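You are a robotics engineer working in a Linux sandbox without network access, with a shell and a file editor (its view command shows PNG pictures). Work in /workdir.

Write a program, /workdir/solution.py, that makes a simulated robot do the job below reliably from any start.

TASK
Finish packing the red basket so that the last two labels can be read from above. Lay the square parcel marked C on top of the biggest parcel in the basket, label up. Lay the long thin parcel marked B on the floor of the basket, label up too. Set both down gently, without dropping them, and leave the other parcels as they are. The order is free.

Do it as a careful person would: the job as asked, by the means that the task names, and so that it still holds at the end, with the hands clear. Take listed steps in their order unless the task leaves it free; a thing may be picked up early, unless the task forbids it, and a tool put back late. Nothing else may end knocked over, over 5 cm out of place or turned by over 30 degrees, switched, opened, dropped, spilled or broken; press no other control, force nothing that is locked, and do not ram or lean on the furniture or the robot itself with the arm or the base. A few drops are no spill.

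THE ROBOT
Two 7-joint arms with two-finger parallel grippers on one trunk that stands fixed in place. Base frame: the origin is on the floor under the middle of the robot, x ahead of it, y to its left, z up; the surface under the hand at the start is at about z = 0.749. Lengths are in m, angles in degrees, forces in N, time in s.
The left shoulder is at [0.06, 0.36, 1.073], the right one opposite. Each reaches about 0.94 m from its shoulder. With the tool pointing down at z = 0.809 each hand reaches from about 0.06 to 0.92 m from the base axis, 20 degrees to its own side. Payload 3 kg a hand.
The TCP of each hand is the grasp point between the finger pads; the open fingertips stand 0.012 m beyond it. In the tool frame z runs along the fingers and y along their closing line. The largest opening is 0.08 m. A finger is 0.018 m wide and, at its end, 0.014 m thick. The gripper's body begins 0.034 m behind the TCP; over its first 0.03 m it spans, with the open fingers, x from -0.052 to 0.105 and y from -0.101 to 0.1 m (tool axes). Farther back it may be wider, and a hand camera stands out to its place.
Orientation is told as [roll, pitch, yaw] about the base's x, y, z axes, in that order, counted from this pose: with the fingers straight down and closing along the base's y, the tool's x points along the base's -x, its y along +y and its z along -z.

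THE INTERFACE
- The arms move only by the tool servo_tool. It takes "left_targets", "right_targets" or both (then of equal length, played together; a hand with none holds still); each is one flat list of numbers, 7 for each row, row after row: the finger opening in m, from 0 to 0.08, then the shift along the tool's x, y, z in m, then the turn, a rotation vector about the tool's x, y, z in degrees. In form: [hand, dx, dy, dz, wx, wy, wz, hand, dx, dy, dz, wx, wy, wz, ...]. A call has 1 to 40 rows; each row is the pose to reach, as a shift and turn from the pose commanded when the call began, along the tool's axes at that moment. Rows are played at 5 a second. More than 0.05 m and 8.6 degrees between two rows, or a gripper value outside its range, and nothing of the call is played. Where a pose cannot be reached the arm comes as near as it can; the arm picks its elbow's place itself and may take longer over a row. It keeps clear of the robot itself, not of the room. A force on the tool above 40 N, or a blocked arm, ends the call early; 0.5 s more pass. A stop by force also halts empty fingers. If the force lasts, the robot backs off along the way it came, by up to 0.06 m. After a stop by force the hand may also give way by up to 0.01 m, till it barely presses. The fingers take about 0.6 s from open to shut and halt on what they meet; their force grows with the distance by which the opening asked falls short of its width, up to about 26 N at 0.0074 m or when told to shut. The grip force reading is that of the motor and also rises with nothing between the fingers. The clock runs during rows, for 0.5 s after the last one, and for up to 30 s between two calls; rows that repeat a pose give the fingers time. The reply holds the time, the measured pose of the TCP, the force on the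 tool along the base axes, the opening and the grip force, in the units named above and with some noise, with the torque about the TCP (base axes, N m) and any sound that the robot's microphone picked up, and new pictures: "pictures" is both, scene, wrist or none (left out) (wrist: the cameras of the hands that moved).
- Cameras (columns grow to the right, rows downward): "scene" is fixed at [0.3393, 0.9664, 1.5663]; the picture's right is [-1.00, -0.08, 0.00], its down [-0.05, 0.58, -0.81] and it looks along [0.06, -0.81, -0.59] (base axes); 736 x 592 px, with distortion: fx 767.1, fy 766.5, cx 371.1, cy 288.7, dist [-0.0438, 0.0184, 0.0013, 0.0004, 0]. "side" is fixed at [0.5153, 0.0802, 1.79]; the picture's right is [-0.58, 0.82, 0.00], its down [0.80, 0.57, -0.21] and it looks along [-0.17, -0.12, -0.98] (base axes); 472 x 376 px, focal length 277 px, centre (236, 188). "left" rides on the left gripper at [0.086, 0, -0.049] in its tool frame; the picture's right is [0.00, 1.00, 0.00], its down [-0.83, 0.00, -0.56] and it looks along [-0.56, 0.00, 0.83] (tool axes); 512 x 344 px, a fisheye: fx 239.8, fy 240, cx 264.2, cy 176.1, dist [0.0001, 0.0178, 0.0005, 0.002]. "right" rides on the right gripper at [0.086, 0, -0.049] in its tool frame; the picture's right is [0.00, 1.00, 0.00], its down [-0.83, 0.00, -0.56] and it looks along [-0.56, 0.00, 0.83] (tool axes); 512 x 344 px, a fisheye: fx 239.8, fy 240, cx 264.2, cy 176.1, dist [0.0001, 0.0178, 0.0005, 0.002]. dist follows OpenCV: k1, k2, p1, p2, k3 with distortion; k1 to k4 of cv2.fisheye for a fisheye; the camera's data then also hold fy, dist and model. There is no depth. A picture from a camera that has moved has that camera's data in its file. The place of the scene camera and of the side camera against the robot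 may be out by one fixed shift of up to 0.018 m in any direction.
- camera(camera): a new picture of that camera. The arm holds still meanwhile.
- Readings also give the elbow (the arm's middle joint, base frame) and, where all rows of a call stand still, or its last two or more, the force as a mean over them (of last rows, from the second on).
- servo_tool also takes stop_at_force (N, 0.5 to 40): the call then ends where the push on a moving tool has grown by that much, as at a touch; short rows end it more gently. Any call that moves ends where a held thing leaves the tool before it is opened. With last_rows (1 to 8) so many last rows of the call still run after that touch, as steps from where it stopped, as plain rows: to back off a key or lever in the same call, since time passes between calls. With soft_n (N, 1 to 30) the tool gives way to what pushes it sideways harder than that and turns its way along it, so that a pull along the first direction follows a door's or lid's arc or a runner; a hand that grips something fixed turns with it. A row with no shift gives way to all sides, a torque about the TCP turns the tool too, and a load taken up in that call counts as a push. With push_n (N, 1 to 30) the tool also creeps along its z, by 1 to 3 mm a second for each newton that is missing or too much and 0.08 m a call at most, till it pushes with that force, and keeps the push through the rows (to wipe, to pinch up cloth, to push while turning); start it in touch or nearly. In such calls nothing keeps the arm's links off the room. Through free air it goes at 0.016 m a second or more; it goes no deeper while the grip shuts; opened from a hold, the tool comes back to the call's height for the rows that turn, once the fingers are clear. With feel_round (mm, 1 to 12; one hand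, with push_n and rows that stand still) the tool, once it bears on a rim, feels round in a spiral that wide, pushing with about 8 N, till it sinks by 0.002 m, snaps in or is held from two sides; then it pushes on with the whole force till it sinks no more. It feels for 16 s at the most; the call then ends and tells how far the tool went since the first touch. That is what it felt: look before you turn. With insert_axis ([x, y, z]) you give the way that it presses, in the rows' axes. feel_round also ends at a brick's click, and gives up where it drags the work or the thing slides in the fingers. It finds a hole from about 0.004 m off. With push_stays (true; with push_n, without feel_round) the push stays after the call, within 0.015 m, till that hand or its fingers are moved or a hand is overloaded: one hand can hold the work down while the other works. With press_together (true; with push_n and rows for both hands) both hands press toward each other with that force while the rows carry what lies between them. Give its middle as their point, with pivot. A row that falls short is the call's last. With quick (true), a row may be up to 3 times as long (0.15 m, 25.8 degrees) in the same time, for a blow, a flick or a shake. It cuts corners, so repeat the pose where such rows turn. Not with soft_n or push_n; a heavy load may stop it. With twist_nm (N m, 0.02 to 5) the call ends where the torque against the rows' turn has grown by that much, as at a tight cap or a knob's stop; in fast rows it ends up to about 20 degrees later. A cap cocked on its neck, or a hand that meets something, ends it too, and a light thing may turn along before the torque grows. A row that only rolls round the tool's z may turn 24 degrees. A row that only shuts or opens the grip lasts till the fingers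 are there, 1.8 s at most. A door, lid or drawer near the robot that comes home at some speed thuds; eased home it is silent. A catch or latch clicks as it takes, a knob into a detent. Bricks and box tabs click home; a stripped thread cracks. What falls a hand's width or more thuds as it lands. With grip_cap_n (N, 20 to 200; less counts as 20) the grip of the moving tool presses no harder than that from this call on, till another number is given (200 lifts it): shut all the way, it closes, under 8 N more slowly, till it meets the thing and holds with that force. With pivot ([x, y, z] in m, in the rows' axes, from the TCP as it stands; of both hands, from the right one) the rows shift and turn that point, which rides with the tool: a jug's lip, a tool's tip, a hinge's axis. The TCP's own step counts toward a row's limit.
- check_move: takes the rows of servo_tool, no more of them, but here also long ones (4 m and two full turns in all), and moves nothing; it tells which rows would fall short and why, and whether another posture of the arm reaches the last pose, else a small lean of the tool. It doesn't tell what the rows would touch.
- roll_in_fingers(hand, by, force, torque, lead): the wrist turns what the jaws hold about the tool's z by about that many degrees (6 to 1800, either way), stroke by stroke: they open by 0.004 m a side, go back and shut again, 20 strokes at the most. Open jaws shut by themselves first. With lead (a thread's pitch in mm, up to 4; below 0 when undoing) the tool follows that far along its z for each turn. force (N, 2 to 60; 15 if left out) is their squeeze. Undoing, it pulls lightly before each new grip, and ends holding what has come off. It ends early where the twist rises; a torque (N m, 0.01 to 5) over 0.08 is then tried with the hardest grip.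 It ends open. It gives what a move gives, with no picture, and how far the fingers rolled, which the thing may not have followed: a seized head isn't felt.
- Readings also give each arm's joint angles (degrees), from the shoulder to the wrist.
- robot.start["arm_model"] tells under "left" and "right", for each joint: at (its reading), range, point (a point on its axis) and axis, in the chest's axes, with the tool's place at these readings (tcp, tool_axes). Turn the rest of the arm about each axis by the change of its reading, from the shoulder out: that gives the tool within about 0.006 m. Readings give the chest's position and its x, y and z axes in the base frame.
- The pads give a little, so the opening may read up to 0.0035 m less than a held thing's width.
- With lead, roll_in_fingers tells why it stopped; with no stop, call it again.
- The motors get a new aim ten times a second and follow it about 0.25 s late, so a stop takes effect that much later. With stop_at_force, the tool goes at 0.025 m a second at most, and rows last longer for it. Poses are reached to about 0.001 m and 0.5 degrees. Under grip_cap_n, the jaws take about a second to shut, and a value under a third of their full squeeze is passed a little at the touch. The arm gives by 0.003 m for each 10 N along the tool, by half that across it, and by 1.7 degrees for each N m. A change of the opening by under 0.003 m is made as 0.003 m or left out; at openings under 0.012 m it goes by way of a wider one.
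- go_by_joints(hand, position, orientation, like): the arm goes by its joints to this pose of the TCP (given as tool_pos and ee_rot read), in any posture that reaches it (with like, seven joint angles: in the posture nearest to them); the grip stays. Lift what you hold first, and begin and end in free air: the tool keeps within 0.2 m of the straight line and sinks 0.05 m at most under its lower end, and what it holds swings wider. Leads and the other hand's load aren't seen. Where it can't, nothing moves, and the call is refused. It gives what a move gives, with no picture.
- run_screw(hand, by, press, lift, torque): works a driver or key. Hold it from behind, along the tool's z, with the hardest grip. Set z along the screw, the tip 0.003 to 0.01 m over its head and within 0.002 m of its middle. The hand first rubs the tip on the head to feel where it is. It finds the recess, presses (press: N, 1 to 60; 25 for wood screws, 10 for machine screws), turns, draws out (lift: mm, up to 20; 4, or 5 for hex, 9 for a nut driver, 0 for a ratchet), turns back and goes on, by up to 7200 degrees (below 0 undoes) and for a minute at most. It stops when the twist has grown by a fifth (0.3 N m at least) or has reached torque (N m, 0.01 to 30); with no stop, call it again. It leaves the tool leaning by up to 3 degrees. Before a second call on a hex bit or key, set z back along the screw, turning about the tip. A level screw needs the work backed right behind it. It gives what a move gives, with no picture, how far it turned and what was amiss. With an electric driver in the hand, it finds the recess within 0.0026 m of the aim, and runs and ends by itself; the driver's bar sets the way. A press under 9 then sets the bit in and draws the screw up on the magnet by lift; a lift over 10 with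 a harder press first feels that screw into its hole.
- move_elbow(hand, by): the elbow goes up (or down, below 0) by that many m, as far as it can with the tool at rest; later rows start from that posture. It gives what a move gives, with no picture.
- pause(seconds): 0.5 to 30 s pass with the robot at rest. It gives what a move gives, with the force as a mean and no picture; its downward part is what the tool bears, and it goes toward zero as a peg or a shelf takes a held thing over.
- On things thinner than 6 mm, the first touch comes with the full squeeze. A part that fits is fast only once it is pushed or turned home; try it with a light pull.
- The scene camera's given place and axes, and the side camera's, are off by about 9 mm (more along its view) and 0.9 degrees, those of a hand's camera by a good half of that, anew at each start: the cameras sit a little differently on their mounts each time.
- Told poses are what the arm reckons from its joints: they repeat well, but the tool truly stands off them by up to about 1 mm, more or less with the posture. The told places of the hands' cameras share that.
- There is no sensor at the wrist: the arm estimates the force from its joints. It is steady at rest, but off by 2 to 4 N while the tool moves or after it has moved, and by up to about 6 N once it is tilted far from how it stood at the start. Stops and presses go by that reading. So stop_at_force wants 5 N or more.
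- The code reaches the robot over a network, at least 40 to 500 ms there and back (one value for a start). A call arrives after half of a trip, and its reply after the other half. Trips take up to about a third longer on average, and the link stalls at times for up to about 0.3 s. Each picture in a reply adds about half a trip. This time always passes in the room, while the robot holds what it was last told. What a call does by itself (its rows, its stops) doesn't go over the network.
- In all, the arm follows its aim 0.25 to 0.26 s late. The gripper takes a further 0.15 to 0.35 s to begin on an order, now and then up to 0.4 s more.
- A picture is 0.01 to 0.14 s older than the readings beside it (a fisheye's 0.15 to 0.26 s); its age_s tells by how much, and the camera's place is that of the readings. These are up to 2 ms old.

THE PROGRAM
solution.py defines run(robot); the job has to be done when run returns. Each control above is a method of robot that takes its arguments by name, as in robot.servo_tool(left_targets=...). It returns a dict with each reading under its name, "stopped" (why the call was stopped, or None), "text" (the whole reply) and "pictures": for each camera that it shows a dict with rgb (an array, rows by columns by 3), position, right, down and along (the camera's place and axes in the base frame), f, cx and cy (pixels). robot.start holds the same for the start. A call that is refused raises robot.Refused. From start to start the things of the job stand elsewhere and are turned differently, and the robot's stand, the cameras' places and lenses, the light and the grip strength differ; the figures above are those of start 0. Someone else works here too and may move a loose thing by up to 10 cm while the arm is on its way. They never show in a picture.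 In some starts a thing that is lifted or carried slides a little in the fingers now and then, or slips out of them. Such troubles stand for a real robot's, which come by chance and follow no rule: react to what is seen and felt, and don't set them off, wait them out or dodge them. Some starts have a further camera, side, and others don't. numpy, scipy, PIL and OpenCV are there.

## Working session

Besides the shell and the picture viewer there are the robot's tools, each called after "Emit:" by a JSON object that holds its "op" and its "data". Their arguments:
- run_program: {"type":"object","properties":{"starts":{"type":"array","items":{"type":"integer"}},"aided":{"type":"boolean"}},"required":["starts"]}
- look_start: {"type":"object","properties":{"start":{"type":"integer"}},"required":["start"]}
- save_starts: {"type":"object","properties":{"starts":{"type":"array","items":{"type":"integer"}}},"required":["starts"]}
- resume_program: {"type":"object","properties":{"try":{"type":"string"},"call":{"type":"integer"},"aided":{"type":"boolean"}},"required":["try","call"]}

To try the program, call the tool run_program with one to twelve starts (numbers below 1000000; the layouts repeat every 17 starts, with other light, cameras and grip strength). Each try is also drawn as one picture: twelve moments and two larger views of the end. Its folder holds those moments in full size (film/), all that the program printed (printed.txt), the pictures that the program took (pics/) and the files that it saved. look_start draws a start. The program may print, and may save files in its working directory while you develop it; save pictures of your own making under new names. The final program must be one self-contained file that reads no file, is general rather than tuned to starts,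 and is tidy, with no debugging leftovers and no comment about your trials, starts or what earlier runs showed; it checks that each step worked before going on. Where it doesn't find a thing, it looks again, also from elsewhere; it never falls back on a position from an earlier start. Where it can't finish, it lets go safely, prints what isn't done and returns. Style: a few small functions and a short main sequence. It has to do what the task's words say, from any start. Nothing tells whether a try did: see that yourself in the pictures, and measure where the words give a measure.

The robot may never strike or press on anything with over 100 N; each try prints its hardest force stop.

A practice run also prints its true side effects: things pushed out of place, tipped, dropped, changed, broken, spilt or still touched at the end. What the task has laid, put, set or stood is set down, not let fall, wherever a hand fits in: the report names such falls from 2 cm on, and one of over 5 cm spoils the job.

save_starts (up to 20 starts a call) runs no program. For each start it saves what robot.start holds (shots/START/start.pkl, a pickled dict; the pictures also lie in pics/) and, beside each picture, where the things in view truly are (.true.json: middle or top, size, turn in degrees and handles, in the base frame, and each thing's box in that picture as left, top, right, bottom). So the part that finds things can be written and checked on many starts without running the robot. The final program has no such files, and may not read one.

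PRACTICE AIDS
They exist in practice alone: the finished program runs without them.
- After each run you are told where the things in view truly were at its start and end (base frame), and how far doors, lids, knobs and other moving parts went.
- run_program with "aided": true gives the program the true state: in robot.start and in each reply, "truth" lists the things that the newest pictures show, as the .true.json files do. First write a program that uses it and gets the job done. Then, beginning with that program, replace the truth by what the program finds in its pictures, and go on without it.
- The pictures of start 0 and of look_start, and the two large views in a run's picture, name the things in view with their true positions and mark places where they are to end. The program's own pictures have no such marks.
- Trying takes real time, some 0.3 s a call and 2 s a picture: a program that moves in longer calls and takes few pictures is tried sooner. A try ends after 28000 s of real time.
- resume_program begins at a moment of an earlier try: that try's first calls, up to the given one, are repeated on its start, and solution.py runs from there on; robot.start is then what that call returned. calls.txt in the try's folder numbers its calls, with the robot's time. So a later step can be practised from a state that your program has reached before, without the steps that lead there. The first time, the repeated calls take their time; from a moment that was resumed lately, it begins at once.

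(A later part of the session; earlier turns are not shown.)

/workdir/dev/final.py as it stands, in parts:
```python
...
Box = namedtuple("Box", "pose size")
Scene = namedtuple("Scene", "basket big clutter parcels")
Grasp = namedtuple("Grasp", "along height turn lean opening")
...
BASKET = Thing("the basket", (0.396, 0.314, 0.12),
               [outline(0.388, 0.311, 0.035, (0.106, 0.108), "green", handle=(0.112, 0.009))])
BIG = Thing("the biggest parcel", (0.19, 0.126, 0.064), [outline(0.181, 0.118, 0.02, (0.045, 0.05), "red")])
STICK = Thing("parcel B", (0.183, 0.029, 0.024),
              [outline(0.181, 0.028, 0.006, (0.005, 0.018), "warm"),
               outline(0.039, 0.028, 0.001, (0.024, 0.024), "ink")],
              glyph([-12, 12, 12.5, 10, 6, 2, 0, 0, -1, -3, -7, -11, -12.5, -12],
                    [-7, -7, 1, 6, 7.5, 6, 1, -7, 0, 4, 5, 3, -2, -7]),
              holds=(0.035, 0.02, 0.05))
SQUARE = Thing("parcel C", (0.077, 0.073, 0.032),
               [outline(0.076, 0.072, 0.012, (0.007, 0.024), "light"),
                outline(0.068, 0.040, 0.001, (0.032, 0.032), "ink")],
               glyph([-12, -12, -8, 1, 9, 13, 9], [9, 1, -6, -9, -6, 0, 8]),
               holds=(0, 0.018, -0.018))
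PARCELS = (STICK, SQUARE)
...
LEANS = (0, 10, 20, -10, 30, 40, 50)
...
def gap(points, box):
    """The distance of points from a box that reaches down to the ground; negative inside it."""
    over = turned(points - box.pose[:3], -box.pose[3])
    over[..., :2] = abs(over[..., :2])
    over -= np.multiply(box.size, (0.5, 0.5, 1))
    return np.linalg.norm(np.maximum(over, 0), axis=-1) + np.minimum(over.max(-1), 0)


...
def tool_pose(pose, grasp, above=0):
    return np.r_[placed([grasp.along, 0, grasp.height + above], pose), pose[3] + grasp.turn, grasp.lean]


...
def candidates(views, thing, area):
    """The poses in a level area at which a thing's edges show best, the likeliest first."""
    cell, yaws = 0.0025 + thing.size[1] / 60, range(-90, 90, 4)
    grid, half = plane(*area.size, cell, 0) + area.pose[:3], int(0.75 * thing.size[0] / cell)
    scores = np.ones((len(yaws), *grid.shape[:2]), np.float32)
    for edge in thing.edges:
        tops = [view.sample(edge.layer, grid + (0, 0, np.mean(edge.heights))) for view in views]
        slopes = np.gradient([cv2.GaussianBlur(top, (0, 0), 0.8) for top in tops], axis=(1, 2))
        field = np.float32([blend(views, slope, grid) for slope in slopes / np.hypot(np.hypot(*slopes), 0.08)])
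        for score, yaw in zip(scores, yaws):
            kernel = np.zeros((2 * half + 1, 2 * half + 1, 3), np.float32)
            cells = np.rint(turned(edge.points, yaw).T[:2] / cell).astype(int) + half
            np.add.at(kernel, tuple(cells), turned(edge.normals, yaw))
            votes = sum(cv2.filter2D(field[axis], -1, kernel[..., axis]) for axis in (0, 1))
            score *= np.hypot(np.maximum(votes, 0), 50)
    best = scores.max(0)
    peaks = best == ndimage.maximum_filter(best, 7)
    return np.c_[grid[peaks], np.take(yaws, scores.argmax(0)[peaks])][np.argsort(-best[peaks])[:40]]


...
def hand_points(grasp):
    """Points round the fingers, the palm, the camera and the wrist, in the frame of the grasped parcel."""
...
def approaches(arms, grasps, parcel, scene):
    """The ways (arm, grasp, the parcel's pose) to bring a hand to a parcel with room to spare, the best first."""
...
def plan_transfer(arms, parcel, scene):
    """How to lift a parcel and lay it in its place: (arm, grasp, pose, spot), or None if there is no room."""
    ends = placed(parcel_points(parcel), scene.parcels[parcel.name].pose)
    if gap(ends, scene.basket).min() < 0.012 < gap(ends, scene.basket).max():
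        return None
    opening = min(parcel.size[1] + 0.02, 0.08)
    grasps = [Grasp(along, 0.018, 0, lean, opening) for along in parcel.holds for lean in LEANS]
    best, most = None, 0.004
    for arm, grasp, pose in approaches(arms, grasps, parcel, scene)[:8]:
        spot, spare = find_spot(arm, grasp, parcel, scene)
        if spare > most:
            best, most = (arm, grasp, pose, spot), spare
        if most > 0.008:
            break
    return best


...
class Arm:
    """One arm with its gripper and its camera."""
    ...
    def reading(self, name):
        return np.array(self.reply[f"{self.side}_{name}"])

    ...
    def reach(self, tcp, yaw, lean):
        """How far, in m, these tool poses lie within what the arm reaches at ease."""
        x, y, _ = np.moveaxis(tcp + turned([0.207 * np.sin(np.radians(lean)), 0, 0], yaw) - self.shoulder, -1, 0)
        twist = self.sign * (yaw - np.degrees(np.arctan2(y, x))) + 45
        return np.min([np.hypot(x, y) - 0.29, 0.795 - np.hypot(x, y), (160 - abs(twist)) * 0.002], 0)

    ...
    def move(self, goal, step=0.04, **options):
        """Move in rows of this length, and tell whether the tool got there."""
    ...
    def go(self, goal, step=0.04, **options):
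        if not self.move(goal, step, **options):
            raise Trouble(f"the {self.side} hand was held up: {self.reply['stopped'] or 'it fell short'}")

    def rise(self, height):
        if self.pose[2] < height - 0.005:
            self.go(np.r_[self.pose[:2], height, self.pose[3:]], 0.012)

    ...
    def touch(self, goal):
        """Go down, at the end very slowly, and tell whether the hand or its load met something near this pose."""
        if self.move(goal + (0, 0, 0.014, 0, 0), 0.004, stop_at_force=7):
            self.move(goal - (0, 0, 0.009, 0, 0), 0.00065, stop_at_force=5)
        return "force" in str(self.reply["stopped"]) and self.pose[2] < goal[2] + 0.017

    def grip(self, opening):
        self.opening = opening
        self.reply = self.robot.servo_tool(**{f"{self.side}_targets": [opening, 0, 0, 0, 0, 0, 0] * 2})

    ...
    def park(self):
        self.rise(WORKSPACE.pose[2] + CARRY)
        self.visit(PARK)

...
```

```bash
cd /workdir && cat > dev/ed.py <<'E'
s=open('/workdir/dev/final.py').read()
def rep(a,b):
    global s
    assert s.count(a)==1,(s.count(a),a)
    s=s.replace(a,b)
def between(a,b,new):
    global s
    i=s.index(a); j=s.index(b,i) if b else len(s)
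    s=s[:i]+new+s[j:]
def save():
    open('/workdir/dev/final.py','w').write(s); open('/workdir/solution.py','w').write(s+open('/workdir/dev/hooks.py').read())
E
cd dev && python - <<'E'
from ed import *
rep("""            votes = sum(cv2.filter2D(field[axis], -1, kernel[..., axis]) for axis in (0, 1))
            score *= np.hypot(np.maximum(votes, 0), 50)
""","""            score *= np.hypot(sum(cv2.filter2D(field[axis], -1, kernel[..., axis]) for axis in (0, 1)), 50)
""")
rep("""    grasps = [Grasp(along, 0.018, 0, lean, opening) for along in parcel.holds for lean in LEANS]
""","""    grasps = [Grasp(along, 0.018, 0, lean, opening) for along in parcel.holds for lean in LEANS]
    grasps = [grasp for grasp in grasps if gap(hand_points(grasp), Box(np.zeros(4), parcel.size)).min() > 0.004]
""")
save()
from final import *
for p in PARCELS:
    for a in p.holds: print(p.name,a,[(l,round(gap(hand_points(Grasp(a,.018,0,l,min(p.size[1]+.02,.08))),Box(np.zeros(4),p.size)).min()*1000),round(hand_points(Grasp(a,.018,0,l,.08))[16:,2].min()*1000)) for l in LEANS])
E
```

```text
parcel B 0.035 [(0, 19, 43), (10, 17, 41), (20, 14, 38), (-10, 14, 38), (30, 11, 32), (40, 7, 20), (50, 1, 8)]
parcel B 0.02 [(0, 19, 43), (10, 17, 41), (20, 14, 38), (-10, 15, 38), (30, 8, 32), (40, -2, 20), (50, -3, 8)]
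parcel B 0.05 [(0, 19, 43), (10, 17, 41), (20, 14, 38), (-10, 14, 38), (30, 11, 32), (40, 7, 20), (50, 1, 8)]
parcel C 0 [(0, -26, 43), (10, -28, 41), (20, -29, 38), (-10, -28, 38), (30, -29, 32), (40, -30, 20), (50, -29, 8)]
parcel C 0.018 [(0, -26, 43), (10, -24, 41), (20, -22, 38), (-10, -28, 38), (30, -19, 32), (40, -21, 20), (50, -23, 8)]
parcel C -0.018 [(0, -26, 43), (10, -28, 41), (20, -26, 38), (-10, -24, 38), (30, -23, 32), (40, -20, 20), (50, -18, 8)]
```

Emit:
{"op": "run_program", "data": {"starts": [214,215,216,218,219,224,234,237,223,226,227,230]}}

```text
start 214: the program ran to its end; ended at 534 s after 209 calls; force stops 0; side effects: parcel square on the floor; parcel square was dropped, not set down; picture: runs/011_start214/film.png
truly, at the start (base frame, m): square parcel middle [0.275, 0.22, 0.765], turned -17.0 degrees; big parcel middle [0.712, 0.137, 0.785], turned -93.0 degrees; thin stick parcel middle [0.359, -0.368, 0.761], turned -19.0 degrees; red basket top [0.65, 0.086, 0.753], turned -93.0 degrees; red basket middle [0.65, 0.086, 0.809], turned -93.0 degrees; tiny parcel middle [0.669, -0.04, 0.76], turned -3.0 degrees
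truly, at the end (base frame, m): square parcel middle [-0.039, 0.346, 0.015], turned 45.0 degrees; big parcel middle [0.712, 0.137, 0.785], turned -93.0 degrees; thin stick parcel middle [0.633, 0.023, 0.765], turned 167.0 degrees; red basket top [0.65, 0.086, 0.753], turned -93.0 degrees
Looking again, as parcel B is no longer where it was seen.
Not done: parcel C was not seen lying label up in its place.

start 215: the program ran to its end; ended at 507 s after 187 calls; force stops 0; side effects: none; picture: runs/011_start215/film.png
truly, at the start (base frame, m): square parcel middle [0.288, 0.429, 0.768], turned -55.0 degrees; big parcel middle [0.722, 0.283, 0.788], turned -85.0 degrees; thin stick parcel middle [0.343, 0.037, 0.764], turned 118.0 degrees; red basket top [0.667, 0.224, 0.756], turned -85.0 degrees; tiny parcel middle [0.704, 0.102, 0.763], turned 5.0 degrees; red basket middle [0.667, 0.224, 0.812], turned -85.0 degrees; short roll parcel middle [0.789, 0.132, 0.767], turned -85.0 degrees
truly, at the end (base frame, m): square parcel middle [0.279, 0.432, 0.768], turned -55.0 degrees; big parcel middle [0.722, 0.283, 0.788], turned -85.0 degrees; thin stick parcel middle [0.654, 0.16, 0.768], turned -4.0 degrees; red basket top [0.667, 0.224, 0.756], turned -85.0 degrees
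Looking again, as parcel C is no longer where it was seen.
Looking again, as parcel C is no longer where it was seen.
Looking again, as parcel C is no longer where it was seen.
Looking again, as parcel C is no longer where it was seen.
Looking again, as parcel C is no longer where it was seen.
Not done: parcel C was not seen lying label up in its place.

start 216: the program ran to its end; ended at 259 s after 99 calls; force stops 0; side effects: parcel square is still touched; picture: runs/011_start216/film.png
truly, at the start (base frame, m): square parcel middle [0.307, 0.216, 0.766], turned 69.0 degrees; big parcel middle [0.747, 0.094, 0.786], turned -93.0 degrees; thin stick parcel middle [0.331, -0.271, 0.762], turned -96.0 degrees; red basket top [0.684, 0.044, 0.754], turned -93.0 degrees; tiny parcel middle [0.702, -0.083, 0.761], turned -4.0 degrees; red basket middle [0.684, 0.044, 0.81], turned -93.0 degrees; short roll parcel middle [0.791, -0.066, 0.765], turned -94.0 degrees
truly, at the end (base frame, m): square parcel middle [0.268, 0.218, 0.765], turned 69.0 degrees; big parcel middle [0.747, 0.094, 0.786], turned -93.0 degrees; thin stick parcel middle [0.663, -0.019, 0.766], turned -14.0 degrees; red basket top [0.684, 0.044, 0.754], turned -93.0 degrees; left drawer of the table middle [0.473, 0.165, 0.655], slid to 0.0 (shut 0.0, open 0.31); red basket middle [0.684, 0.044, 0.81], turned -93.0 degrees
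truly, parts that move: left drawer of the table slides from 0 (shut) to 310 (open) mm: 0 at the start, 0 to 0 on the way, 0 at the end; right drawer of the table slides from 0 (shut) to 310 (open) mm: 0 at the start, 0 to 0 on the way, 0 at the end
Looking again, as parcel B is no longer where it was seen.
Giving up, as the left hand was held up: it fell short.
Not done: parcel C was not seen lying label up in its place.

start 218: the program ran to its end; ended at 328 s after 124 calls; force stops 3, the hardest at 59 N; side effects: parcel square is still touched; picture: runs/011_start218/film.png
truly, at the start (base frame, m): square parcel middle [0.381, 0.153, 0.757], turned -75.0 degrees; big parcel middle [0.74, 0.073, 0.777], turned -98.0 degrees; thin stick parcel middle [0.439, -0.213, 0.753], turned -91.0 degrees; red basket top [0.673, 0.028, 0.745], turned -98.0 degrees; tiny parcel middle [0.681, -0.099, 0.752], turned -8.0 degrees; short roll parcel middle [0.771, -0.09, 0.756], turned -98.0 degrees; red basket middle [0.673, 0.028, 0.801], turned -98.0 degrees
truly, at the end (base frame, m): square parcel middle [0.283, 0.167, 0.757], turned -75.0 degrees; big parcel middle [0.74, 0.073, 0.777], turned -98.0 degrees; thin stick parcel middle [0.646, -0.032, 0.757], turned 162.0 degrees; red basket top [0.673, 0.028, 0.745], turned -98.0 degrees; left drawer of the table middle [0.473, 0.166, 0.647], slid to 0.0 (shut 0.0, open 0.31); red basket middle [0.673, 0.028, 0.801], turned -98.0 degrees
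truly, parts that move: left drawer of the table slides from 0 (shut) to 310 (open) mm: 0 at the start, 0 to 0 on the way, 0 at the end; right drawer of the table slides from 0 (shut) to 310 (open) mm: 0 at the start, 0 to 0 on the way, 0 at the end
Giving up, as the left hand was held up: stopped in row 1 (left hand): the force on the tool passed its limit at 40 N (the readings are from after the stop); the commanded pose is now the measured one.
Not done: parcel C was not seen lying label up in its place.

start 219: the program ran to its end; ended at 629 s after 215 calls; force stops 0; side effects: parcel square on the floor; parcel square was dropped, not set down; picture: runs/011_start219/film.png
truly, at the start (base frame, m): square parcel middle [0.466, 0.136, 0.761], turned 12.0 degrees; big parcel middle [0.774, 0.117, 0.781], turned -97.0 degrees; thin stick parcel middle [0.308, -0.193, 0.757], turned -73.0 degrees; red basket top [0.708, 0.072, 0.749], turned -97.0 degrees; tiny parcel middle [0.717, -0.056, 0.756], turned -8.0 degrees; red basket middle [0.708, 0.072, 0.805], turned -97.0 degrees; short roll parcel middle [0.807, -0.045, 0.76], turned -98.0 degrees
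truly, at the end (base frame, m): square parcel middle [0.826, 0.176, 0.011], turned -140.0 degrees; big parcel middle [0.774, 0.117, 0.781], turned -97.0 degrees; thin stick parcel middle [0.696, 0.006, 0.761], turned -15.0 degrees; red basket top [0.708, 0.072, 0.749], turned -97.0 degrees
truly, parts that move: left drawer of the table slides from 0 (shut) to 310 (open) mm: 0 at the start, 0 to 0 on the way, 0 at the end
Looking again, as parcel B is no longer where it was seen.
Not done: parcel C was not seen lying label up in its place.

start 224: the program ran to its end; ended at 706 s after 259 calls; force stops 0; side effects: parcel square tipped; parcel square on the floor; parcel square was dropped, not set down; picture: runs/011_start224/film.png
truly, at the start (base frame, m): square parcel middle [0.359, 0.469, 0.776], turned -177.0 degrees; big parcel middle [0.711, 0.132, 0.796], turned -92.0 degrees; thin stick parcel middle [0.503, -0.157, 0.772], turned -141.0 degrees; red basket top [0.649, 0.081, 0.764], turned -92.0 degrees; red basket middle [0.649, 0.081, 0.82], turned -92.0 degrees; tiny parcel middle [0.669, -0.045, 0.771], turned -3.0 degrees
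truly, at the end (base frame, m): square parcel middle [-0.034, 0.812, 0.026], turned 48.0 degrees; big parcel middle [0.711, 0.132, 0.796], turned -92.0 degrees; thin stick parcel middle [0.624, 0.021, 0.776], turned -3.0 degrees; red basket top [0.649, 0.081, 0.764], turned -92.0 degrees
truly, parts that move: left drawer of the table slides from 0 (shut) to 310 (open) mm: 0 at the start, 0 to 0 on the way, 0 at the end; right drawer of the table slides from 0 (shut) to 310 (open) mm: 0 at the start, 0 to 0 on the way, 0 at the end
Looking again, as parcel B is no longer where it was seen.
Not done: parcel C was not seen lying label up in its place.

start 234: the program ran to its end; ended at 436 s after 174 calls; force stops 0; side effects: parcel square tipped; parcel square on the floor; picture: runs/011_start234/film.png
truly, at the start (base frame, m): square parcel middle [0.339, 0.099, 0.772], turned -174.0 degrees; big parcel middle [0.723, 0.093, 0.792], turned -97.0 degrees; thin stick parcel middle [0.524, -0.194, 0.768], turned -16.0 degrees; red basket top [0.657, 0.047, 0.76], turned -96.0 degrees; red basket middle [0.657, 0.047, 0.816], turned -96.0 degrees; tiny parcel middle [0.667, -0.081, 0.767], turned -7.0 degrees; short roll parcel middle [0.757, -0.069, 0.771], turned -97.0 degrees
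truly, at the end (base frame, m): square parcel middle [0.4, 0.0, 0.043], turned 74.0 degrees; big parcel middle [0.723, 0.093, 0.792], turned -97.0 degrees; thin stick parcel middle [0.643, -0.017, 0.772], turned 166.0 degrees; red basket top [0.657, 0.047, 0.76], turned -96.0 degrees
Not done: parcel C was not seen lying label up in its place.

start 237: the program ran to its end; ended at 313 s after 102 calls; force stops 1, the hardest at 180 N; side effects: none; picture: runs/011_start237/film.png
truly, at the start (base frame, m): square parcel middle [0.407, 0.284, 0.775], turned -112.0 degrees; big parcel middle [0.71, 0.204, 0.795], turned -89.0 degrees; thin stick parcel middle [0.489, -0.352, 0.771], turned 173.0 degrees; red basket top [0.652, 0.149, 0.763], turned -88.0 degrees; red basket middle [0.652, 0.149, 0.819], turned -88.0 degrees; tiny parcel middle [0.68, 0.024, 0.77], turned 1.0 degrees; short roll parcel middle [0.767, 0.048, 0.774], turned -89.0 degrees
truly, at the end (base frame, m): square parcel middle [0.334, 0.292, 0.775], turned -109.0 degrees; big parcel middle [0.71, 0.204, 0.795], turned -89.0 degrees; thin stick parcel middle [0.636, 0.084, 0.775], turned -9.0 degrees; red basket top [0.652, 0.149, 0.763], turned -88.0 degrees; red basket middle [0.652, 0.149, 0.819], turned -88.0 degrees; tiny parcel middle [0.68, 0.024, 0.77], turned 1.0 degrees
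Giving up, as the left hand was held up: it fell short.
Not done: parcel C was not seen lying label up in its place.

start 223: the program ran to its end; ended at 568 s after 212 calls; force stops 0; side effects: none; picture: runs/011_start223/film.png
truly, at the start (base frame, m): square parcel middle [0.395, 0.279, 0.771], turned -70.0 degrees; big parcel middle [0.718, 0.141, 0.791], turned -93.0 degrees; thin stick parcel middle [0.386, -0.187, 0.767], turned -81.0 degrees; red basket top [0.656, 0.091, 0.759], turned -93.0 degrees; tiny parcel middle [0.674, -0.036, 0.766], turned -3.0 degrees; red basket middle [0.656, 0.091, 0.815], turned -93.0 degrees; short roll parcel middle [0.763, -0.018, 0.77], turned -93.0 degrees
truly, at the end (base frame, m): square parcel middle [0.268, 0.284, 0.771], turned -70.0 degrees; big parcel middle [0.718, 0.141, 0.791], turned -93.0 degrees; thin stick parcel middle [0.635, 0.028, 0.771], turned -13.0 degrees; red basket top [0.656, 0.091, 0.759], turned -93.0 degrees
Looking again, as parcel B is no longer where it was seen.
Looking again, as parcel C is no longer where it was seen.
Looking again, as parcel C is no longer where it was seen.
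Looking again, as parcel C is no longer where it was seen.
Not done: parcel C was not seen lying label up in its place.

start 226: the program ran to its end; ended at 609 s after 237 calls; force stops 1, the hardest at 40 N; side effects: parcel square tipped; parcel square on the floor; parcel square was dropped, not set down; picture: runs/011_start226/film.png
truly, at the start (base frame, m): square parcel middle [0.432, 0.032, 0.764], turned 132.0 degrees; big parcel middle [0.727, 0.041, 0.784], turned -98.0 degrees; thin stick parcel middle [0.334, -0.498, 0.76], turned -136.0 degrees; red basket top [0.66, -0.004, 0.752], turned -98.0 degrees; red basket middle [0.66, -0.004, 0.808], turned -98.0 degrees
truly, at the end (base frame, m): 
truly, parts that move: left drawer of the table slides from 0 (shut) to 310 (open) mm: 0 at the start, 0 to 0 on the way, 0 at the end
Looking again, as parcel C is no longer where it was seen.
Not done: parcel C was not seen lying label up in its place.

start 227: the program ran to its end; ended at 448 s after 152 calls; force stops 0; side effects: parcel square tipped; parcel square on the floor; picture: runs/011_start227/film.png
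truly, at the start (base frame, m): square parcel middle [0.416, 0.341, 0.763], turned 50.0 degrees; big parcel middle [0.837, 0.118, 0.783], turned -88.0 degrees; thin stick parcel middle [0.496, -0.398, 0.759], turned -163.0 degrees; red basket top [0.779, 0.062, 0.751], turned -87.0 degrees
truly, at the end (base frame, m): square parcel middle [0.106, 0.756, 0.013], turned 7.0 degrees; big parcel middle [0.837, 0.118, 0.783], turned -88.0 degrees; thin stick parcel middle [0.764, -0.002, 0.763], turned -8.0 degrees; red basket top [0.779, 0.062, 0.751], turned -87.0 degrees
truly, parts that move: left drawer of the table slides from 0 (shut) to 310 (open) mm: 0 at the start, 0 to 0 on the way, 0 at the end
Not done: parcel C was not seen lying label up in its place.

start 230: the program ran to its end; ended at 542 s after 196 calls; force stops 0; side effects: parcel square tipped; parcel square on the floor; parcel square was dropped, not set down; picture: runs/011_start230/film.png
truly, at the start (base frame, m): square parcel middle [0.393, -0.042, 0.761], turned -115.0 degrees; big parcel middle [0.715, 0.152, 0.781], turned -95.0 degrees; thin stick parcel middle [0.324, -0.422, 0.757], turned 63.0 degrees; red basket top [0.651, 0.104, 0.749], turned -94.0 degrees; red basket middle [0.652, 0.104, 0.805], turned -94.0 degrees; tiny parcel middle [0.666, -0.023, 0.756], turned -5.0 degrees
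truly, at the end (base frame, m): square parcel middle [0.35, 0.057, 0.011], turned -107.0 degrees; big parcel middle [0.715, 0.152, 0.781], turned -95.0 degrees; thin stick parcel middle [0.641, 0.038, 0.761], turned 168.0 degrees; red basket top [0.652, 0.104, 0.749], turned -94.0 degrees
Not done: parcel C was not seen lying label up in its place.
```

```bash
cd /workdir && for s in 237 218 216 226; do echo == $s; grep "move\|close_in" runs/011_start$s/notes.txt | sed 's/stopped in row/r/; s/the force on the tool//' | cut -c1-330 | tail -7; done; tail -12 runs/011_start237/calls.txt | cut -c1-300
```

```text
== 237
  move right 166.6 [0.5996, 0.0897, 0.7714, 170.9375, 0.0] [0.6004, 0.0893, 0.7811, 170.7, 0.2] r 27 (right hand):  changed by as much as was asked; the commanded pose now  [-0.4, -0.2, -0.3] 0.0288 [30.4, 50.4, 11.2, 87.6, -12.9, 43.3, -123.6]
close_in 12.1s left [0.0, 0.045, 80.0, 0.0, 0.0] [0.408, 0.2842, 0.759, -112.6021] [0.4083, 0.2842, 0.759, -112.7824]
  move left 237.2 [0.4083, 0.2842, 0.795, -32.7824, 0.0] [0.408, 0.2843, 0.8033, -33.0, -0.3] r 28 (left hand):  changed by as much as was asked; the commanded pose now l [-1.4, -1.0, 0.1] 0.0 [19.5, 7.6, -6.0, 163.1, 4.3, 9.1, -23.7]
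close_in 11.3s left [0.0, 0.045, 60.0, 0.0, 0.0] [0.3587, 0.283, 0.7588, -112.0898] [0.359, 0.282, 0.7588, -112.5951]
  move left 306.7 [0.359, 0.282, 0.7948, -52.5951, 0.0] [0.3579, 0.2823, 0.8034, -52.6, 0.0] r 26 (left hand):  changed by as much as was asked; the commanded pose now l [-1.3, -0.8, 1.5] 0.0 [28.1, 3.2, -11.6, 171.1, 6.0, 5.9, -42.1]
  move left 311.3 [0.3079, 0.2807, 0.8034, -52.6, 0.0] [0.329, 0.273, 0.8032, -52.6, -0.1] r 14 (left hand):  passed its limit at 180 N (the readings are from after th [-1.6, -1.4, 8.1] 0.0 [70.6, 1.6, -47.6, 175.2, 15.4, 3.6, -44.9]
  move left 312.4 [0.329, 0.273, 0.94, -52.6, -0.1] [0.328, 0.2731, 0.8037, -52.7, -0.4] None [-1.8, -0.2, 0.3] 0.0 [68.8, 1.1, -46.2, 175.6, 14.3, 3.2, -44.3]
== 218
  move left 205.4 [0.3821, 0.1524, 0.7772, -55.619, 0.0] [0.3822, 0.1525, 0.7855, -55.7, 0.1] r 28 (left hand):  changed by as much as was asked; the commanded pose now l [-0.3, 0.8, 0.7] 0.0 [34.3, 13.9, -1.3, 157.5, 0.6, 8.6, -23.2]
close_in 11.4s left [0.0, 0.045, 20.0, 0.0, 0.0] [0.3318, 0.1594, 0.7407, -74.6561] [0.333, 0.1594, 0.7407, -75.8881]
  move left 265.9 [0.333, 0.1594, 0.7767, -55.8881, 0.0] [0.3333, 0.1595, 0.786, -55.9, 0.2] r 24 (left hand):  changed by as much as was asked; the commanded pose now l [-0.7, 0.4, 0.4] 0.0 [33.6, 10.3, 2.0, 164.9, -1.5, 5.1, -18.8]
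close_in 10.9s left [0.0, 0.045, 20.0, 10.0, 0.0] [0.2826, 0.1664, 0.7406, -74.7552] [0.2839, 0.1653, 0.7406, -75.2659]
  move left 326.3 [0.2839, 0.1653, 0.7766, -55.2659, 10.0] [0.2837, 0.1655, 0.7872, -55.5, 9.9] r 22 (left hand):  passed its limit at 59 N (the readings are from after the [0.1, 1.0, -0.4] 0.0 [-0.5, 8.6, 35.4, 165.7, -27.6, 18.6, 6.5]
  move left 327.0 [0.2342, 0.1723, 0.7872, -55.5, 9.9] [0.2836, 0.1651, 0.7887, -55.6, 9.8] r 2 (left hand):  passed its limit at 44 N (the readings are from after the  [-1.2, 0.1, -0.1] 0.0 [-0.7, 8.3, 35.9, 165.8, -27.1, 18.6, 6.1]
  move left 327.8 [0.2836, 0.1651, 0.94, -55.6, 9.8] [0.2835, 0.1658, 0.7871, -55.5, 9.9] r 1 (left hand):  passed its limit at 40 N (the readings are from after the  [-3.3, 3.0, 12.8] 0.0 [-0.5, 8.6, 35.3, 165.7, -27.7, 18.6, 6.6]
== 216
close_in 12.5s right [0.035, 0.018, 0.0, 0.0, 0.049] [0.4009, -0.3164, 0.749, 83.6238] [0.3988, -0.3162, 0.749, 83.4269]
  move right 195.2 [0.6279, -0.0103, 0.7613, 165.9375, 0.0] [0.6283, -0.0101, 0.7711, 166.0, 0.2] r 26 (right hand):  changed by as much as was asked; the commanded pose now  [-1.0, -1.0, -0.2] 0.0289 [50.5, 48.1, -20.7, 97.0, 24.4, 39.2, -148.9]
close_in 11.0s left [0.0, 0.045, 60.0, 10.0, 0.0] [0.3075, 0.2165, 0.7492, -110.9932] [0.3076, 0.2153, 0.7492, -111.5019]
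  move left 256.1 [0.3076, 0.2153, 0.7852, -51.5019, 10.0] [0.308, 0.2146, 0.7958, -51.5, 10.0] r 23 (left hand):  changed by as much as was asked; the commanded pose now l [0.0, -0.4, -1.9] 0.0 [32.4, 3.4, -2.8, 168.7, -12.2, 17.6, -9.9]
  move left 258.7 [0.2581, 0.2173, 0.7958, -51.5, 10.0] [0.2715, 0.2159, 0.7954, -51.5, 10.0] None [2.6, -2.2, 3.5] 0.0 [34.0, 0.4, -1.2, 173.9, -12.7, 15.4, -6.1]
  move left 259.4 [0.2715, 0.2159, 0.94, -51.5, 10.0] [0.2721, 0.2149, 0.7987, -51.5, 10.1] None [1.0, -0.8, -0.8] 0.0 [34.1, -0.4, -1.0, 173.8, -11.7, 16.4, -6.8]
== 226
  move left 314.3 [0.4043, 0.1157, 0.7844, -46.4657, 0.0] [0.4045, 0.116, 0.7926, -46.3, 0.0] r 24 (left hand):  changed by as much as was asked; the commanded pose now l [1.4, -0.9, 2.1] 0.0 [44.7, 16.1, -7.5, 150.7, 9.0, 13.5, -17.5]
close_in 10.9s left [0.0, 0.045, 160.0, 0.0, 0.0] [0.3561, 0.1245, 0.749, -226.4162] [0.356, 0.123, 0.749, -227.7371]
  move left 375.3 [0.356, 0.123, 0.785, -67.7371, 0.0] [0.3554, 0.1231, 0.7925, -67.6, 0.4] r 26 (left hand):  changed by as much as was asked; the commanded pose now l [0.8, -1.3, 1.1] 0.0 [52.7, 12.4, -10.9, 158.2, 12.1, 10.2, -37.5]
close_in 11.8s left [0.0, 0.045, 160.0, 0.0, 0.0] [0.3105, 0.1319, 0.7486, -227.8256] [0.3099, 0.1307, 0.7486, -228.1022]
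  move left 437.0 [0.3099, 0.1307, 0.7846, -68.1022, 0.0] [0.3095, 0.1307, 0.7925, -67.9, 0.0] r 26 (left hand):  changed by as much as was asked; the commanded pose now l [0.6, -0.4, 2.7] 0.0 [57.3, 9.0, -10.6, 165.1, 15.2, 6.3, -36.2]
close_in 10.7s left [0.0, 0.045, 160.0, 10.0, 0.0] [0.2634, 0.1389, 0.7489, -228.6556] [0.2615, 0.1387, 0.7489, -226.3076]
  move left 497.7 [0.2615, 0.1387, 0.7849, -66.3076, 10.0] [0.2613, 0.1392, 0.7942, -66.5, 10.0] r 23 (left hand):  passed its limit at 40 N (the readings are from after the [0.3, 0.4, 2.1] 0.0034 [73.2, 5.3, -23.9, 166.9, -2.6, 17.8, -14.6]
91 271.0 s camera
92 277.1 s servo_tool
93 287.0 s servo_tool
94 289.1 s servo_tool
95 294.2 s servo_tool
96 294.7 s camera
97 297.9 s servo_tool
98 298.4 s camera
99 300.6 s servo_tool
100 306.7 s servo_tool
101 311.3 s servo_tool
102 312.4 s servo_tool
```

View /workdir/runs/011_start237/film.png

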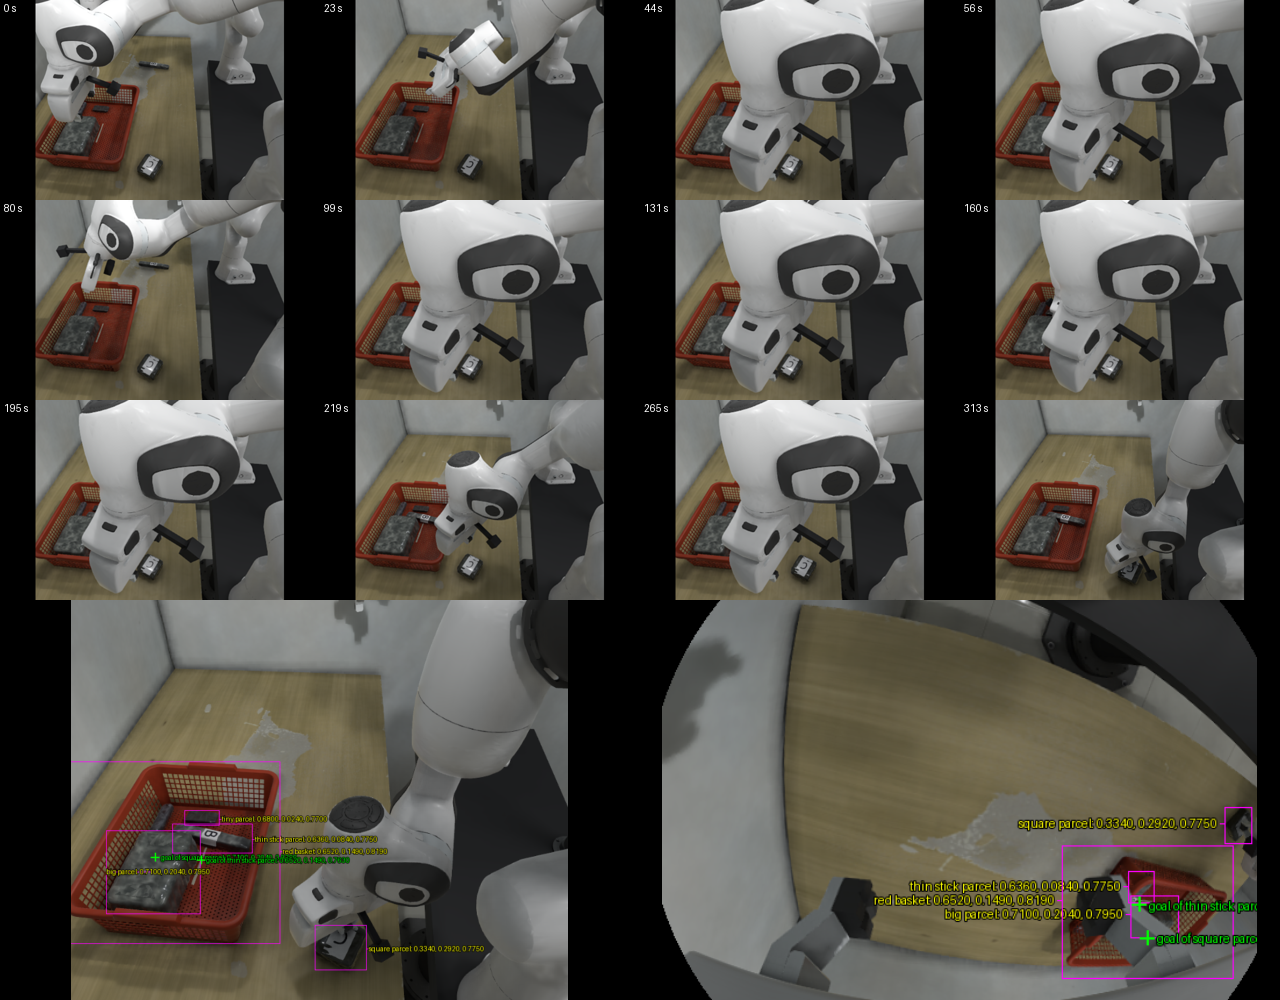

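View /workdir/runs/011_start218/film.png

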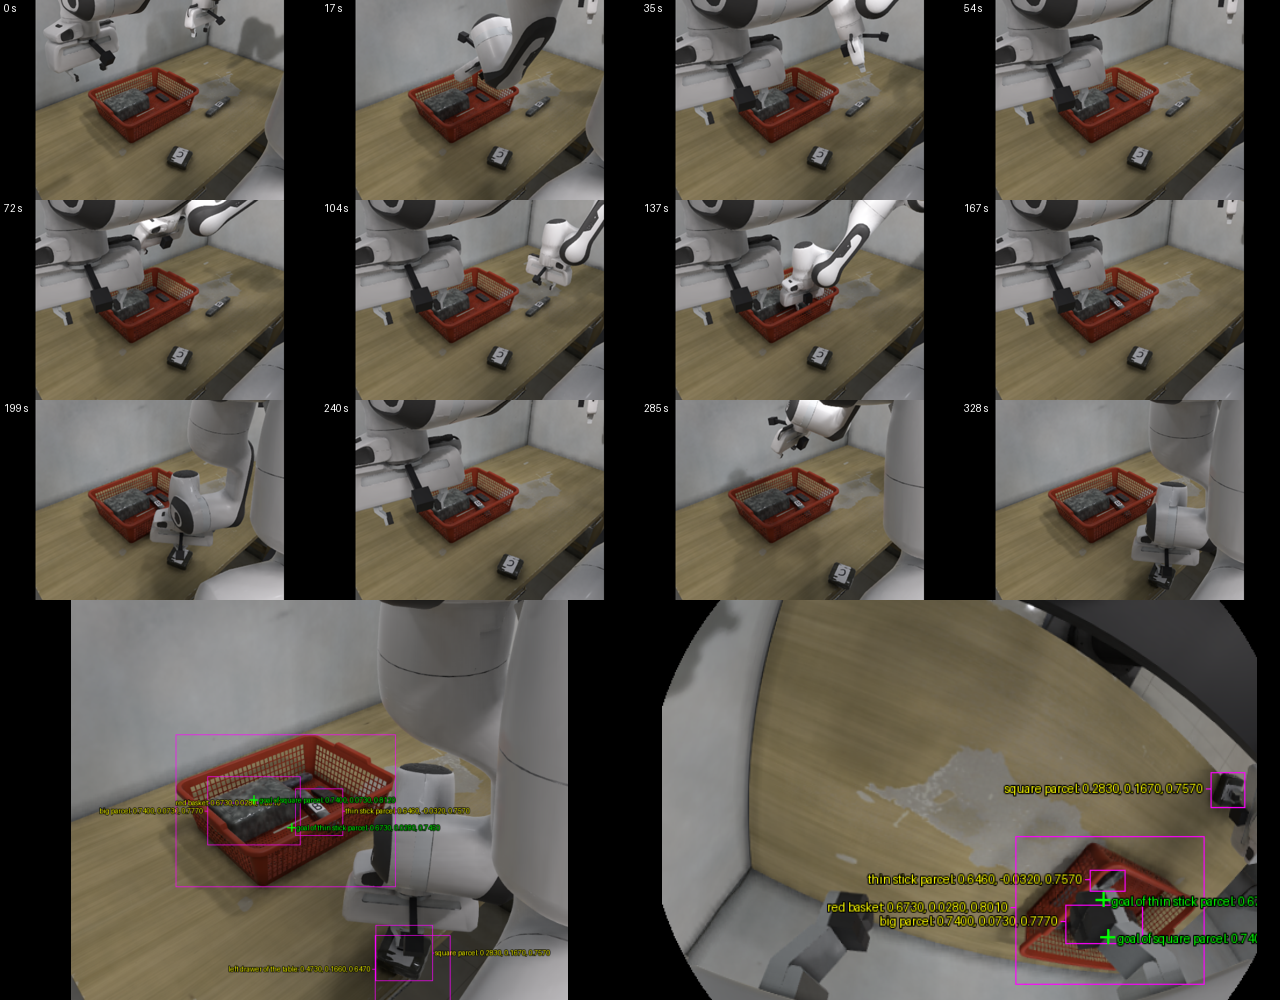

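```bash
cd /workdir && ls runs/011_start218 runs/011_start218/film; tail -8 runs/011_start218/calls.txt; grep -h "  move" runs/011_*/notes.txt | grep -v "changed by as much" | cut -c1-330; echo; grep -h "close_in" runs/011_*/notes.txt | grep 0.045 | awk '{print $3,$7}' | sort | uniq -c; grep -h "  grip .* 0 0.0" runs/011_start218/notes.txt runs/011_start226/notes.txt
```

```text
runs/011_start218:
calls.txt
film
film.png
log.pkl
notes.txt
pics
printed.txt
solution.py

runs/011_start218/film:
00_0s.png
01_17s.png
02_35s.png
03_54s.png
04_72s.png
05_104s.png
06_137s.png
07_167s.png
08_199s.png
09_240s.png
10_285s.png
11_328s.png
117 316.6 s servo_tool
118 316.7 s camera
119 319.4 s servo_tool
120 319.4 s camera
121 321.2 s servo_tool
122 326.3 s servo_tool
123 327.0 s servo_tool
124 327.8 s servo_tool
  move left 273.2 [0.2254, 0.2209, 0.7951, -57.2, 20.3] [0.2305, 0.2204, 0.7952, -57.1, 20.1] None [2.1, -0.8, 3.5] 0.0 [30.4, -1.0, 10.0, 173.8, -12.2, 27.0, -4.9]
  move left 420.7 [0.1919, 0.2227, 0.796, -57.4, 29.9] [0.189, 0.2267, 0.7875, -57.4, 29.9] None [1.5, -0.7, 1.0] 0.0 [91.8, 3.0, -42.0, 172.7, -3.5, 34.8, -4.7]
  move left 213.7 [0.2389, 0.4365, 0.7987, 4.1, 19.9] [0.2682, 0.4335, 0.7988, 4.1, 19.9] None [1.0, 0.1, -0.3] 0.0 [-16.8, -2.0, -1.8, 173.8, -10.6, 27.9, -4.2]
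  move left 258.7 [0.2581, 0.2173, 0.7958, -51.5, 10.0] [0.2715, 0.2159, 0.7954, -51.5, 10.0] None [2.6, -2.2, 3.5] 0.0 [34.0, 0.4, -1.2, 173.9, -12.7, 15.4, -6.1]
  move left 259.4 [0.2715, 0.2159, 0.94, -51.5, 10.0] [0.2721, 0.2149, 0.7987, -51.5, 10.1] None [1.0, -0.8, -0.8] 0.0 [34.1, -0.4, -1.0, 173.8, -11.7, 16.4, -6.8]
  move left 326.3 [0.2839, 0.1653, 0.7766, -55.2659, 10.0] [0.2837, 0.1655, 0.7872, -55.5, 9.9] stopped in row 22 (left hand): the force on the tool passed its limit at 59 N (the readings are from after the [0.1, 1.0, -0.4] 0.0 [-0.5, 8.6, 35.4, 165.7, -27.6, 18.6, 6.5]
  move left 327.0 [0.2342, 0.1723, 0.7872, -55.5, 9.9] [0.2836, 0.1651, 0.7887, -55.6, 9.8] stopped in row 2 (left hand): the force on the tool passed its limit at 44 N (the readings are from after the  [-1.2, 0.1, -0.1] 0.0 [-0.7, 8.3, 35.9, 165.8, -27.1, 18.6, 6.1]
  move left 327.8 [0.2836, 0.1651, 0.94, -55.6, 9.8] [0.2835, 0.1658, 0.7871, -55.5, 9.9] stopped in row 1 (left hand): the force on the tool passed its limit at 40 N (the readings are from after the  [-3.3, 3.0, 12.8] 0.0 [-0.5, 8.6, 35.3, 165.7, -27.7, 18.6, 6.6]
  move left 326.7 [0.2946, 0.2828, 0.8009, -70.2, 9.8] [0.307, 0.2822, 0.8009, -70.3, 10.0] None [0.3, 0.6, 4.4] 0.0 [47.9, -0.9, -34.9, 173.8, -36.3, 15.3, -21.6]
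  move left 593.4 [0.2449, 0.6264, 0.8039, -55.7, 0.2] [0.2441, 0.6265, 0.7968, -55.5, -0.2] None [-1.0, 1.7, -2.0] 0.0 [-5.1, 10.0, -38.8, 165.3, 43.2, 9.4, -141.8]
  move left 497.7 [0.2615, 0.1387, 0.7849, -66.3076, 10.0] [0.2613, 0.1392, 0.7942, -66.5, 10.0] stopped in row 23 (left hand): the force on the tool passed its limit at 40 N (the readings are from after the [0.3, 0.4, 2.1] 0.0034 [73.2, 5.3, -23.9, 166.9, -2.6, 17.8, -14.6]
  move left 311.3 [0.3079, 0.2807, 0.8034, -52.6, 0.0] [0.329, 0.273, 0.8032, -52.6, -0.1] stopped in row 14 (left hand): the force on the tool passed its limit at 180 N (the readings are from after th [-1.6, -1.4, 8.1] 0.0 [70.6, 1.6, -47.6, 175.2, 15.4, 3.6, -44.9]
  move left 312.4 [0.329, 0.273, 0.94, -52.6, -0.1] [0.328, 0.2731, 0.8037, -52.7, -0.4] None [-1.8, -0.2, 0.3] 0.0 [68.8, 1.1, -46.2, 175.6, 14.3, 3.2, -44.3]

      1 left -10.0,
     21 left 0.0,
      4 left 10.0,
      3 left 20.0,
      1 left 30.0,
      4 right 0.0,
  grip right 114.9 0 0.0291 21.7 [0.4388, -0.2504, 0.7588]
  grip left 189.6 0 0.0 18.0 [0.3788, 0.1551, 0.9313]
  grip left 250.9 0 0.0 15.9 [0.3317, 0.1595, 0.9297]
  grip left 311.9 0 0.0 14.8 [0.2831, 0.1673, 0.9297]
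  grip right 114.4 0 0.0287 41.4 [0.3601, -0.473, 0.7662]
  grip left 186.7 0 0.0 32.6 [0.4296, 0.0339, 0.9379]
  grip left 237.4 0 0.0 32.2 [0.4515, 0.1092, 0.9386]
  grip left 299.1 0 0.0 32.8 [0.4036, 0.1161, 0.9392]
  grip left 359.8 0 0.0 32.5 [0.3541, 0.1251, 0.9386]
  grip left 421.4 0 0.0 32.4 [0.3099, 0.1317, 0.9395]
  grip left 482.8 0 0.0 33.2 [0.2618, 0.1406, 0.9391]
```

```bash
cd /workdir && cat dev/final.py > solution.py && cat >> solution.py <<'E'

def run(robot):
    if "arm_model" not in robot.start:
        robot.start["arm_model"]={"left":{"point":[[0.06,0.36,0]]}}
    arm=Arm(robot,"left"); arm.opening=0
    base=np.array([0.2839, 0.1653, 0.7856, -55.2659, 10.0])
    for opening,d in [(0,(0,0,0,0,0)),(0.02,(0,0,0,0,0)),(0.004,(0,0,0,0,0)),(0,(0,0,0,0,-10)),(0,(0.01,0,0,0,0)),(0,(0,0,0,0,10)),(0,(0,0,0,0,0)),(0.014,(0,0,0,0,0)),(0.014,(0,0,0,0,10))]:
        arm.grip(opening); arm.touch(base+d)
        print(opening,d,arm.pose.round(4),str(arm.reply['stopped'])[:90],arm.reading('wrist_force'),arm.reading('wrist_torque'),arm.reading('grip_width'),arm.reading('joint angles'))
        for i in range(4):
            ok=arm.move(base+(0,0,.03,0,0),0.006)
            if ok: break
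            print('    rise',arm.pose.round(4),str(arm.reply['stopped'])[:90],arm.reading('wrist_force'),arm.reading('wrist_torque'))
E
```

```text
(no output)
```

Emit:
{"op": "resume_program", "data": {"try": "011_start218", "call": 119}}

```text
start 218: the program ran to its end; ended at 408 s after 39 calls; force stops 6, the hardest at 75 N; side effects: none; picture: runs/012_start218/film.png
truly, at the start (base frame, m): square parcel middle [0.381, 0.153, 0.757], turned -75.0 degrees; big parcel middle [0.74, 0.073, 0.777], turned -98.0 degrees; thin stick parcel middle [0.439, -0.213, 0.753], turned -91.0 degrees; red basket top [0.673, 0.028, 0.745], turned -98.0 degrees; tiny parcel middle [0.681, -0.099, 0.752], turned -8.0 degrees; short roll parcel middle [0.771, -0.09, 0.756], turned -98.0 degrees; red basket middle [0.673, 0.028, 0.801], turned -98.0 degrees
truly, at the end (base frame, m): square parcel middle [0.283, 0.166, 0.757], turned -75.0 degrees; big parcel middle [0.74, 0.073, 0.777], turned -98.0 degrees; thin stick parcel middle [0.646, -0.032, 0.757], turned 162.0 degrees; red basket top [0.673, 0.028, 0.745], turned -98.0 degrees; left drawer of the table middle [0.473, 0.166, 0.647], slid to 0.0 (shut 0.0, open 0.31); red basket middle [0.673, 0.028, 0.801], turned -98.0 degrees
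truly, parts that move: left drawer of the table slides from 0 (shut) to 310 (open) mm: 0 at the start, 0 to 0 on the way, 0 at the end; right drawer of the table slides from 0 (shut) to 310 (open) mm: 0 at the start, 0 to 0 on the way, 0 at the end
]
0.02 (0, 0, 0, 0, 0) [  0.2837   0.1656   0.7871 -55.      10.    ] stopped in row 22 (left hand): the force on the tool changed by as much as was asked; the  [-0.8  0.   0.4] [ 0.03 -0.03  0.06] 0.02 [ -0.8   8.7  35.7 165.7 -27.4  18.7   6.9]
0.004 (0, 0, 0, 0, 0) [  0.284    0.1657   0.7872 -55.4     10.    ] stopped in row 22 (left hand): the force on the tool passed its limit at 40 N (the reading [-0.9  1.2 -0.1] [-0.25 -0.07  0.05] 0.0039 [ -1.3   8.7  36.1 165.7 -27.6  18.7   6.5]
0 (0, 0, 0, 0, -10) [  0.2832   0.1658   0.7858 -55.2     -0.2   ] stopped in row 24 (left hand): the force on the tool changed by as much as was asked; the  [-0.6 -0.3  0.3] [0.01 0.   0.12] 0.0 [ 10.4   9.3  17.1 168.6 -49.3   3.6  21.3]
0 (0.01, 0, 0, 0, 0) [  0.2942   0.1651   0.7875 -55.2     10.    ] stopped in row 22 (left hand): the force on the tool passed its limit at 40 N (the reading [ 0.1  1.2 -0.1] [-0.15  0.01  0.18] 0.0 [ -6.1  10.2  39.1 164.  -31.5  20.2   8.6]
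0 (0, 0, 0, 0, 10) [  0.2842   0.1645   0.788  -55.3     20.    ] stopped in row 23 (left hand): the force on the tool changed by as much as was asked; the  [ 0.4  1.2 -1.7] [-0.1   0.08  0.07] 0.0 [ -8.3  13.2  45.1 159.1 -27.5  34.3   8.3]
0 (0, 0, 0, 0, 0) [  0.2838   0.1651   0.787  -55.3      9.9   ] stopped in row 23 (left hand): the force on the tool changed by as much as was asked; the  [-0.3  0.8  0.4] [-0.17  0.    0.12] 0.0 [ -9.   10.   42.5 165.2 -32.3  19.6  10. ]
    rise [  0.2838   0.165    0.7875 -55.3      9.9   ] stopped in row 1 (left hand): the force on the tool passed its limit at 73 N (the readings [-0.5  0.   0.5] [-0.03 -0.11  0.03]
0.014 (0, 0, 0, 0, 0) [  0.284    0.165    0.7886 -55.3      9.8   ] stopped in row 23 (left hand): the force on the tool passed its limit at 75 N (the reading [0.9 0.4 0.8] [-0.16  0.06  0.06] 0.014 [-10.2   9.7  43.8 165.3 -32.1  19.7   9.9]
    rise [  0.2837   0.165    0.7871 -55.3      9.9   ] stopped in row 1 (left hand): the force on the tool passed its limit at 73 N (the readings [-5.   5.6 23.5] [-0.12  0.05  0.06]
    rise [  0.2837   0.1651   0.7871 -55.3      9.9   ] stopped in row 1 (left hand): the force on the tool passed its limit at 68 N (the readings [0.2 1.  0.6] [-0.15  0.13  0.1 ]
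0.014 (0, 0, 0, 0, 10) [  0.2844   0.1655   0.7881 -55.2     20.2   ] stopped in row 21 (left hand): the force on the tool changed by as much as was asked; the  [-0.3  0.  -0.4] [0.06 0.04 0.18] 0.014 [-12.7  14.3  48.8 158.9 -30.6  35.2  10.6]
```

```bash
cd /workdir && grep -n "truth" dev/aided.py dev/base.py | head; cat dev/final.py > solution.py && cat >> solution.py <<'E'

def run(robot):
    arms=[Arm(robot,"left"),Arm(robot,"right")]; K={}
    def upd(r):
        t=r["truth"]
        if isinstance(t,dict): t=[x for v in t.values() for x in (v if isinstance(v,list) else [v])]
        for k in t:
            if "centre" in k and "foot_top_z" in k: K[k["name"]]=np.array([*k["centre"][:2],k["foot_top_z"][0],k["yaw"]])
    upd(robot.start)
    for a in arms: a.park()
    rng=np.random.default_rng(int(K["red basket"][0]*1000)); out=[]
    for parcel,name in ((STICK,"thin stick parcel"),(SQUARE,"square parcel")):
        arm=arms[0] if K[name][1]>0 else arms[1]
        arm.grip(0); first=True
        for lean in (0,0,0,5,10,10,10,15,20,20,20,30,30,30,40,40,40,50,50,-10,-10,-20):
            scene=Scene(Box(K["red basket"],BASKET.size),Box(K["big parcel"],BIG.size),[],{parcel.name:Box(K[name],parcel.size)})
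            ways=[w for w in approaches([arm],[Grasp(al*parcel.size[0],parcel.size[2]+.013,t,lean,0) for al in (0,.2,-.2) for t in range(0,180,20)],parcel,scene) if abs(w[2][3]+w[1].turn+30*arm.sign)<70 and arm.reach(w[2][:3],w[2][3]+w[1].turn,lean)>.05]
            if not ways: continue
            _,press,pose=ways[rng.integers(len(ways))]
            if first:
                arm.go(tool_pose(pose,press,.16)); arm.go(tool_pose(pose,press,.04),.004); robot.pause(seconds=3); upd(robot.camera(camera=arm.side)); first=False; arm.rise(.94); continue
            arm.go(tool_pose(pose,press,.15)); arm.go(tool_pose(pose,press,.03),.015)
            arm.touch(tool_pose(pose,press)); s=str(arm.reply["stopped"]); r=["ok" if "changed" in s else s[50:80]]
            arm.move(arm.pose,push_n=5); r+=[str(arm.reply["stopped"])[50:80]]
            for i in range(5):
                if arm.move(tool_pose(pose,press,.15),.012): break
                r+=[str(arm.reply["stopped"])[50:80]]
            out.append(f"{parcel.name[-1]} {lean} {press.turn} {' '.join(r)}")
        arm.park()
    print("; ".join(out))
E
```

```text
dev/aided.py:66:    for t in r.get('truth') or []:
dev/base.py:38:def truth(r, known):
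dev/base.py:39:    t = r.get('truth')
```

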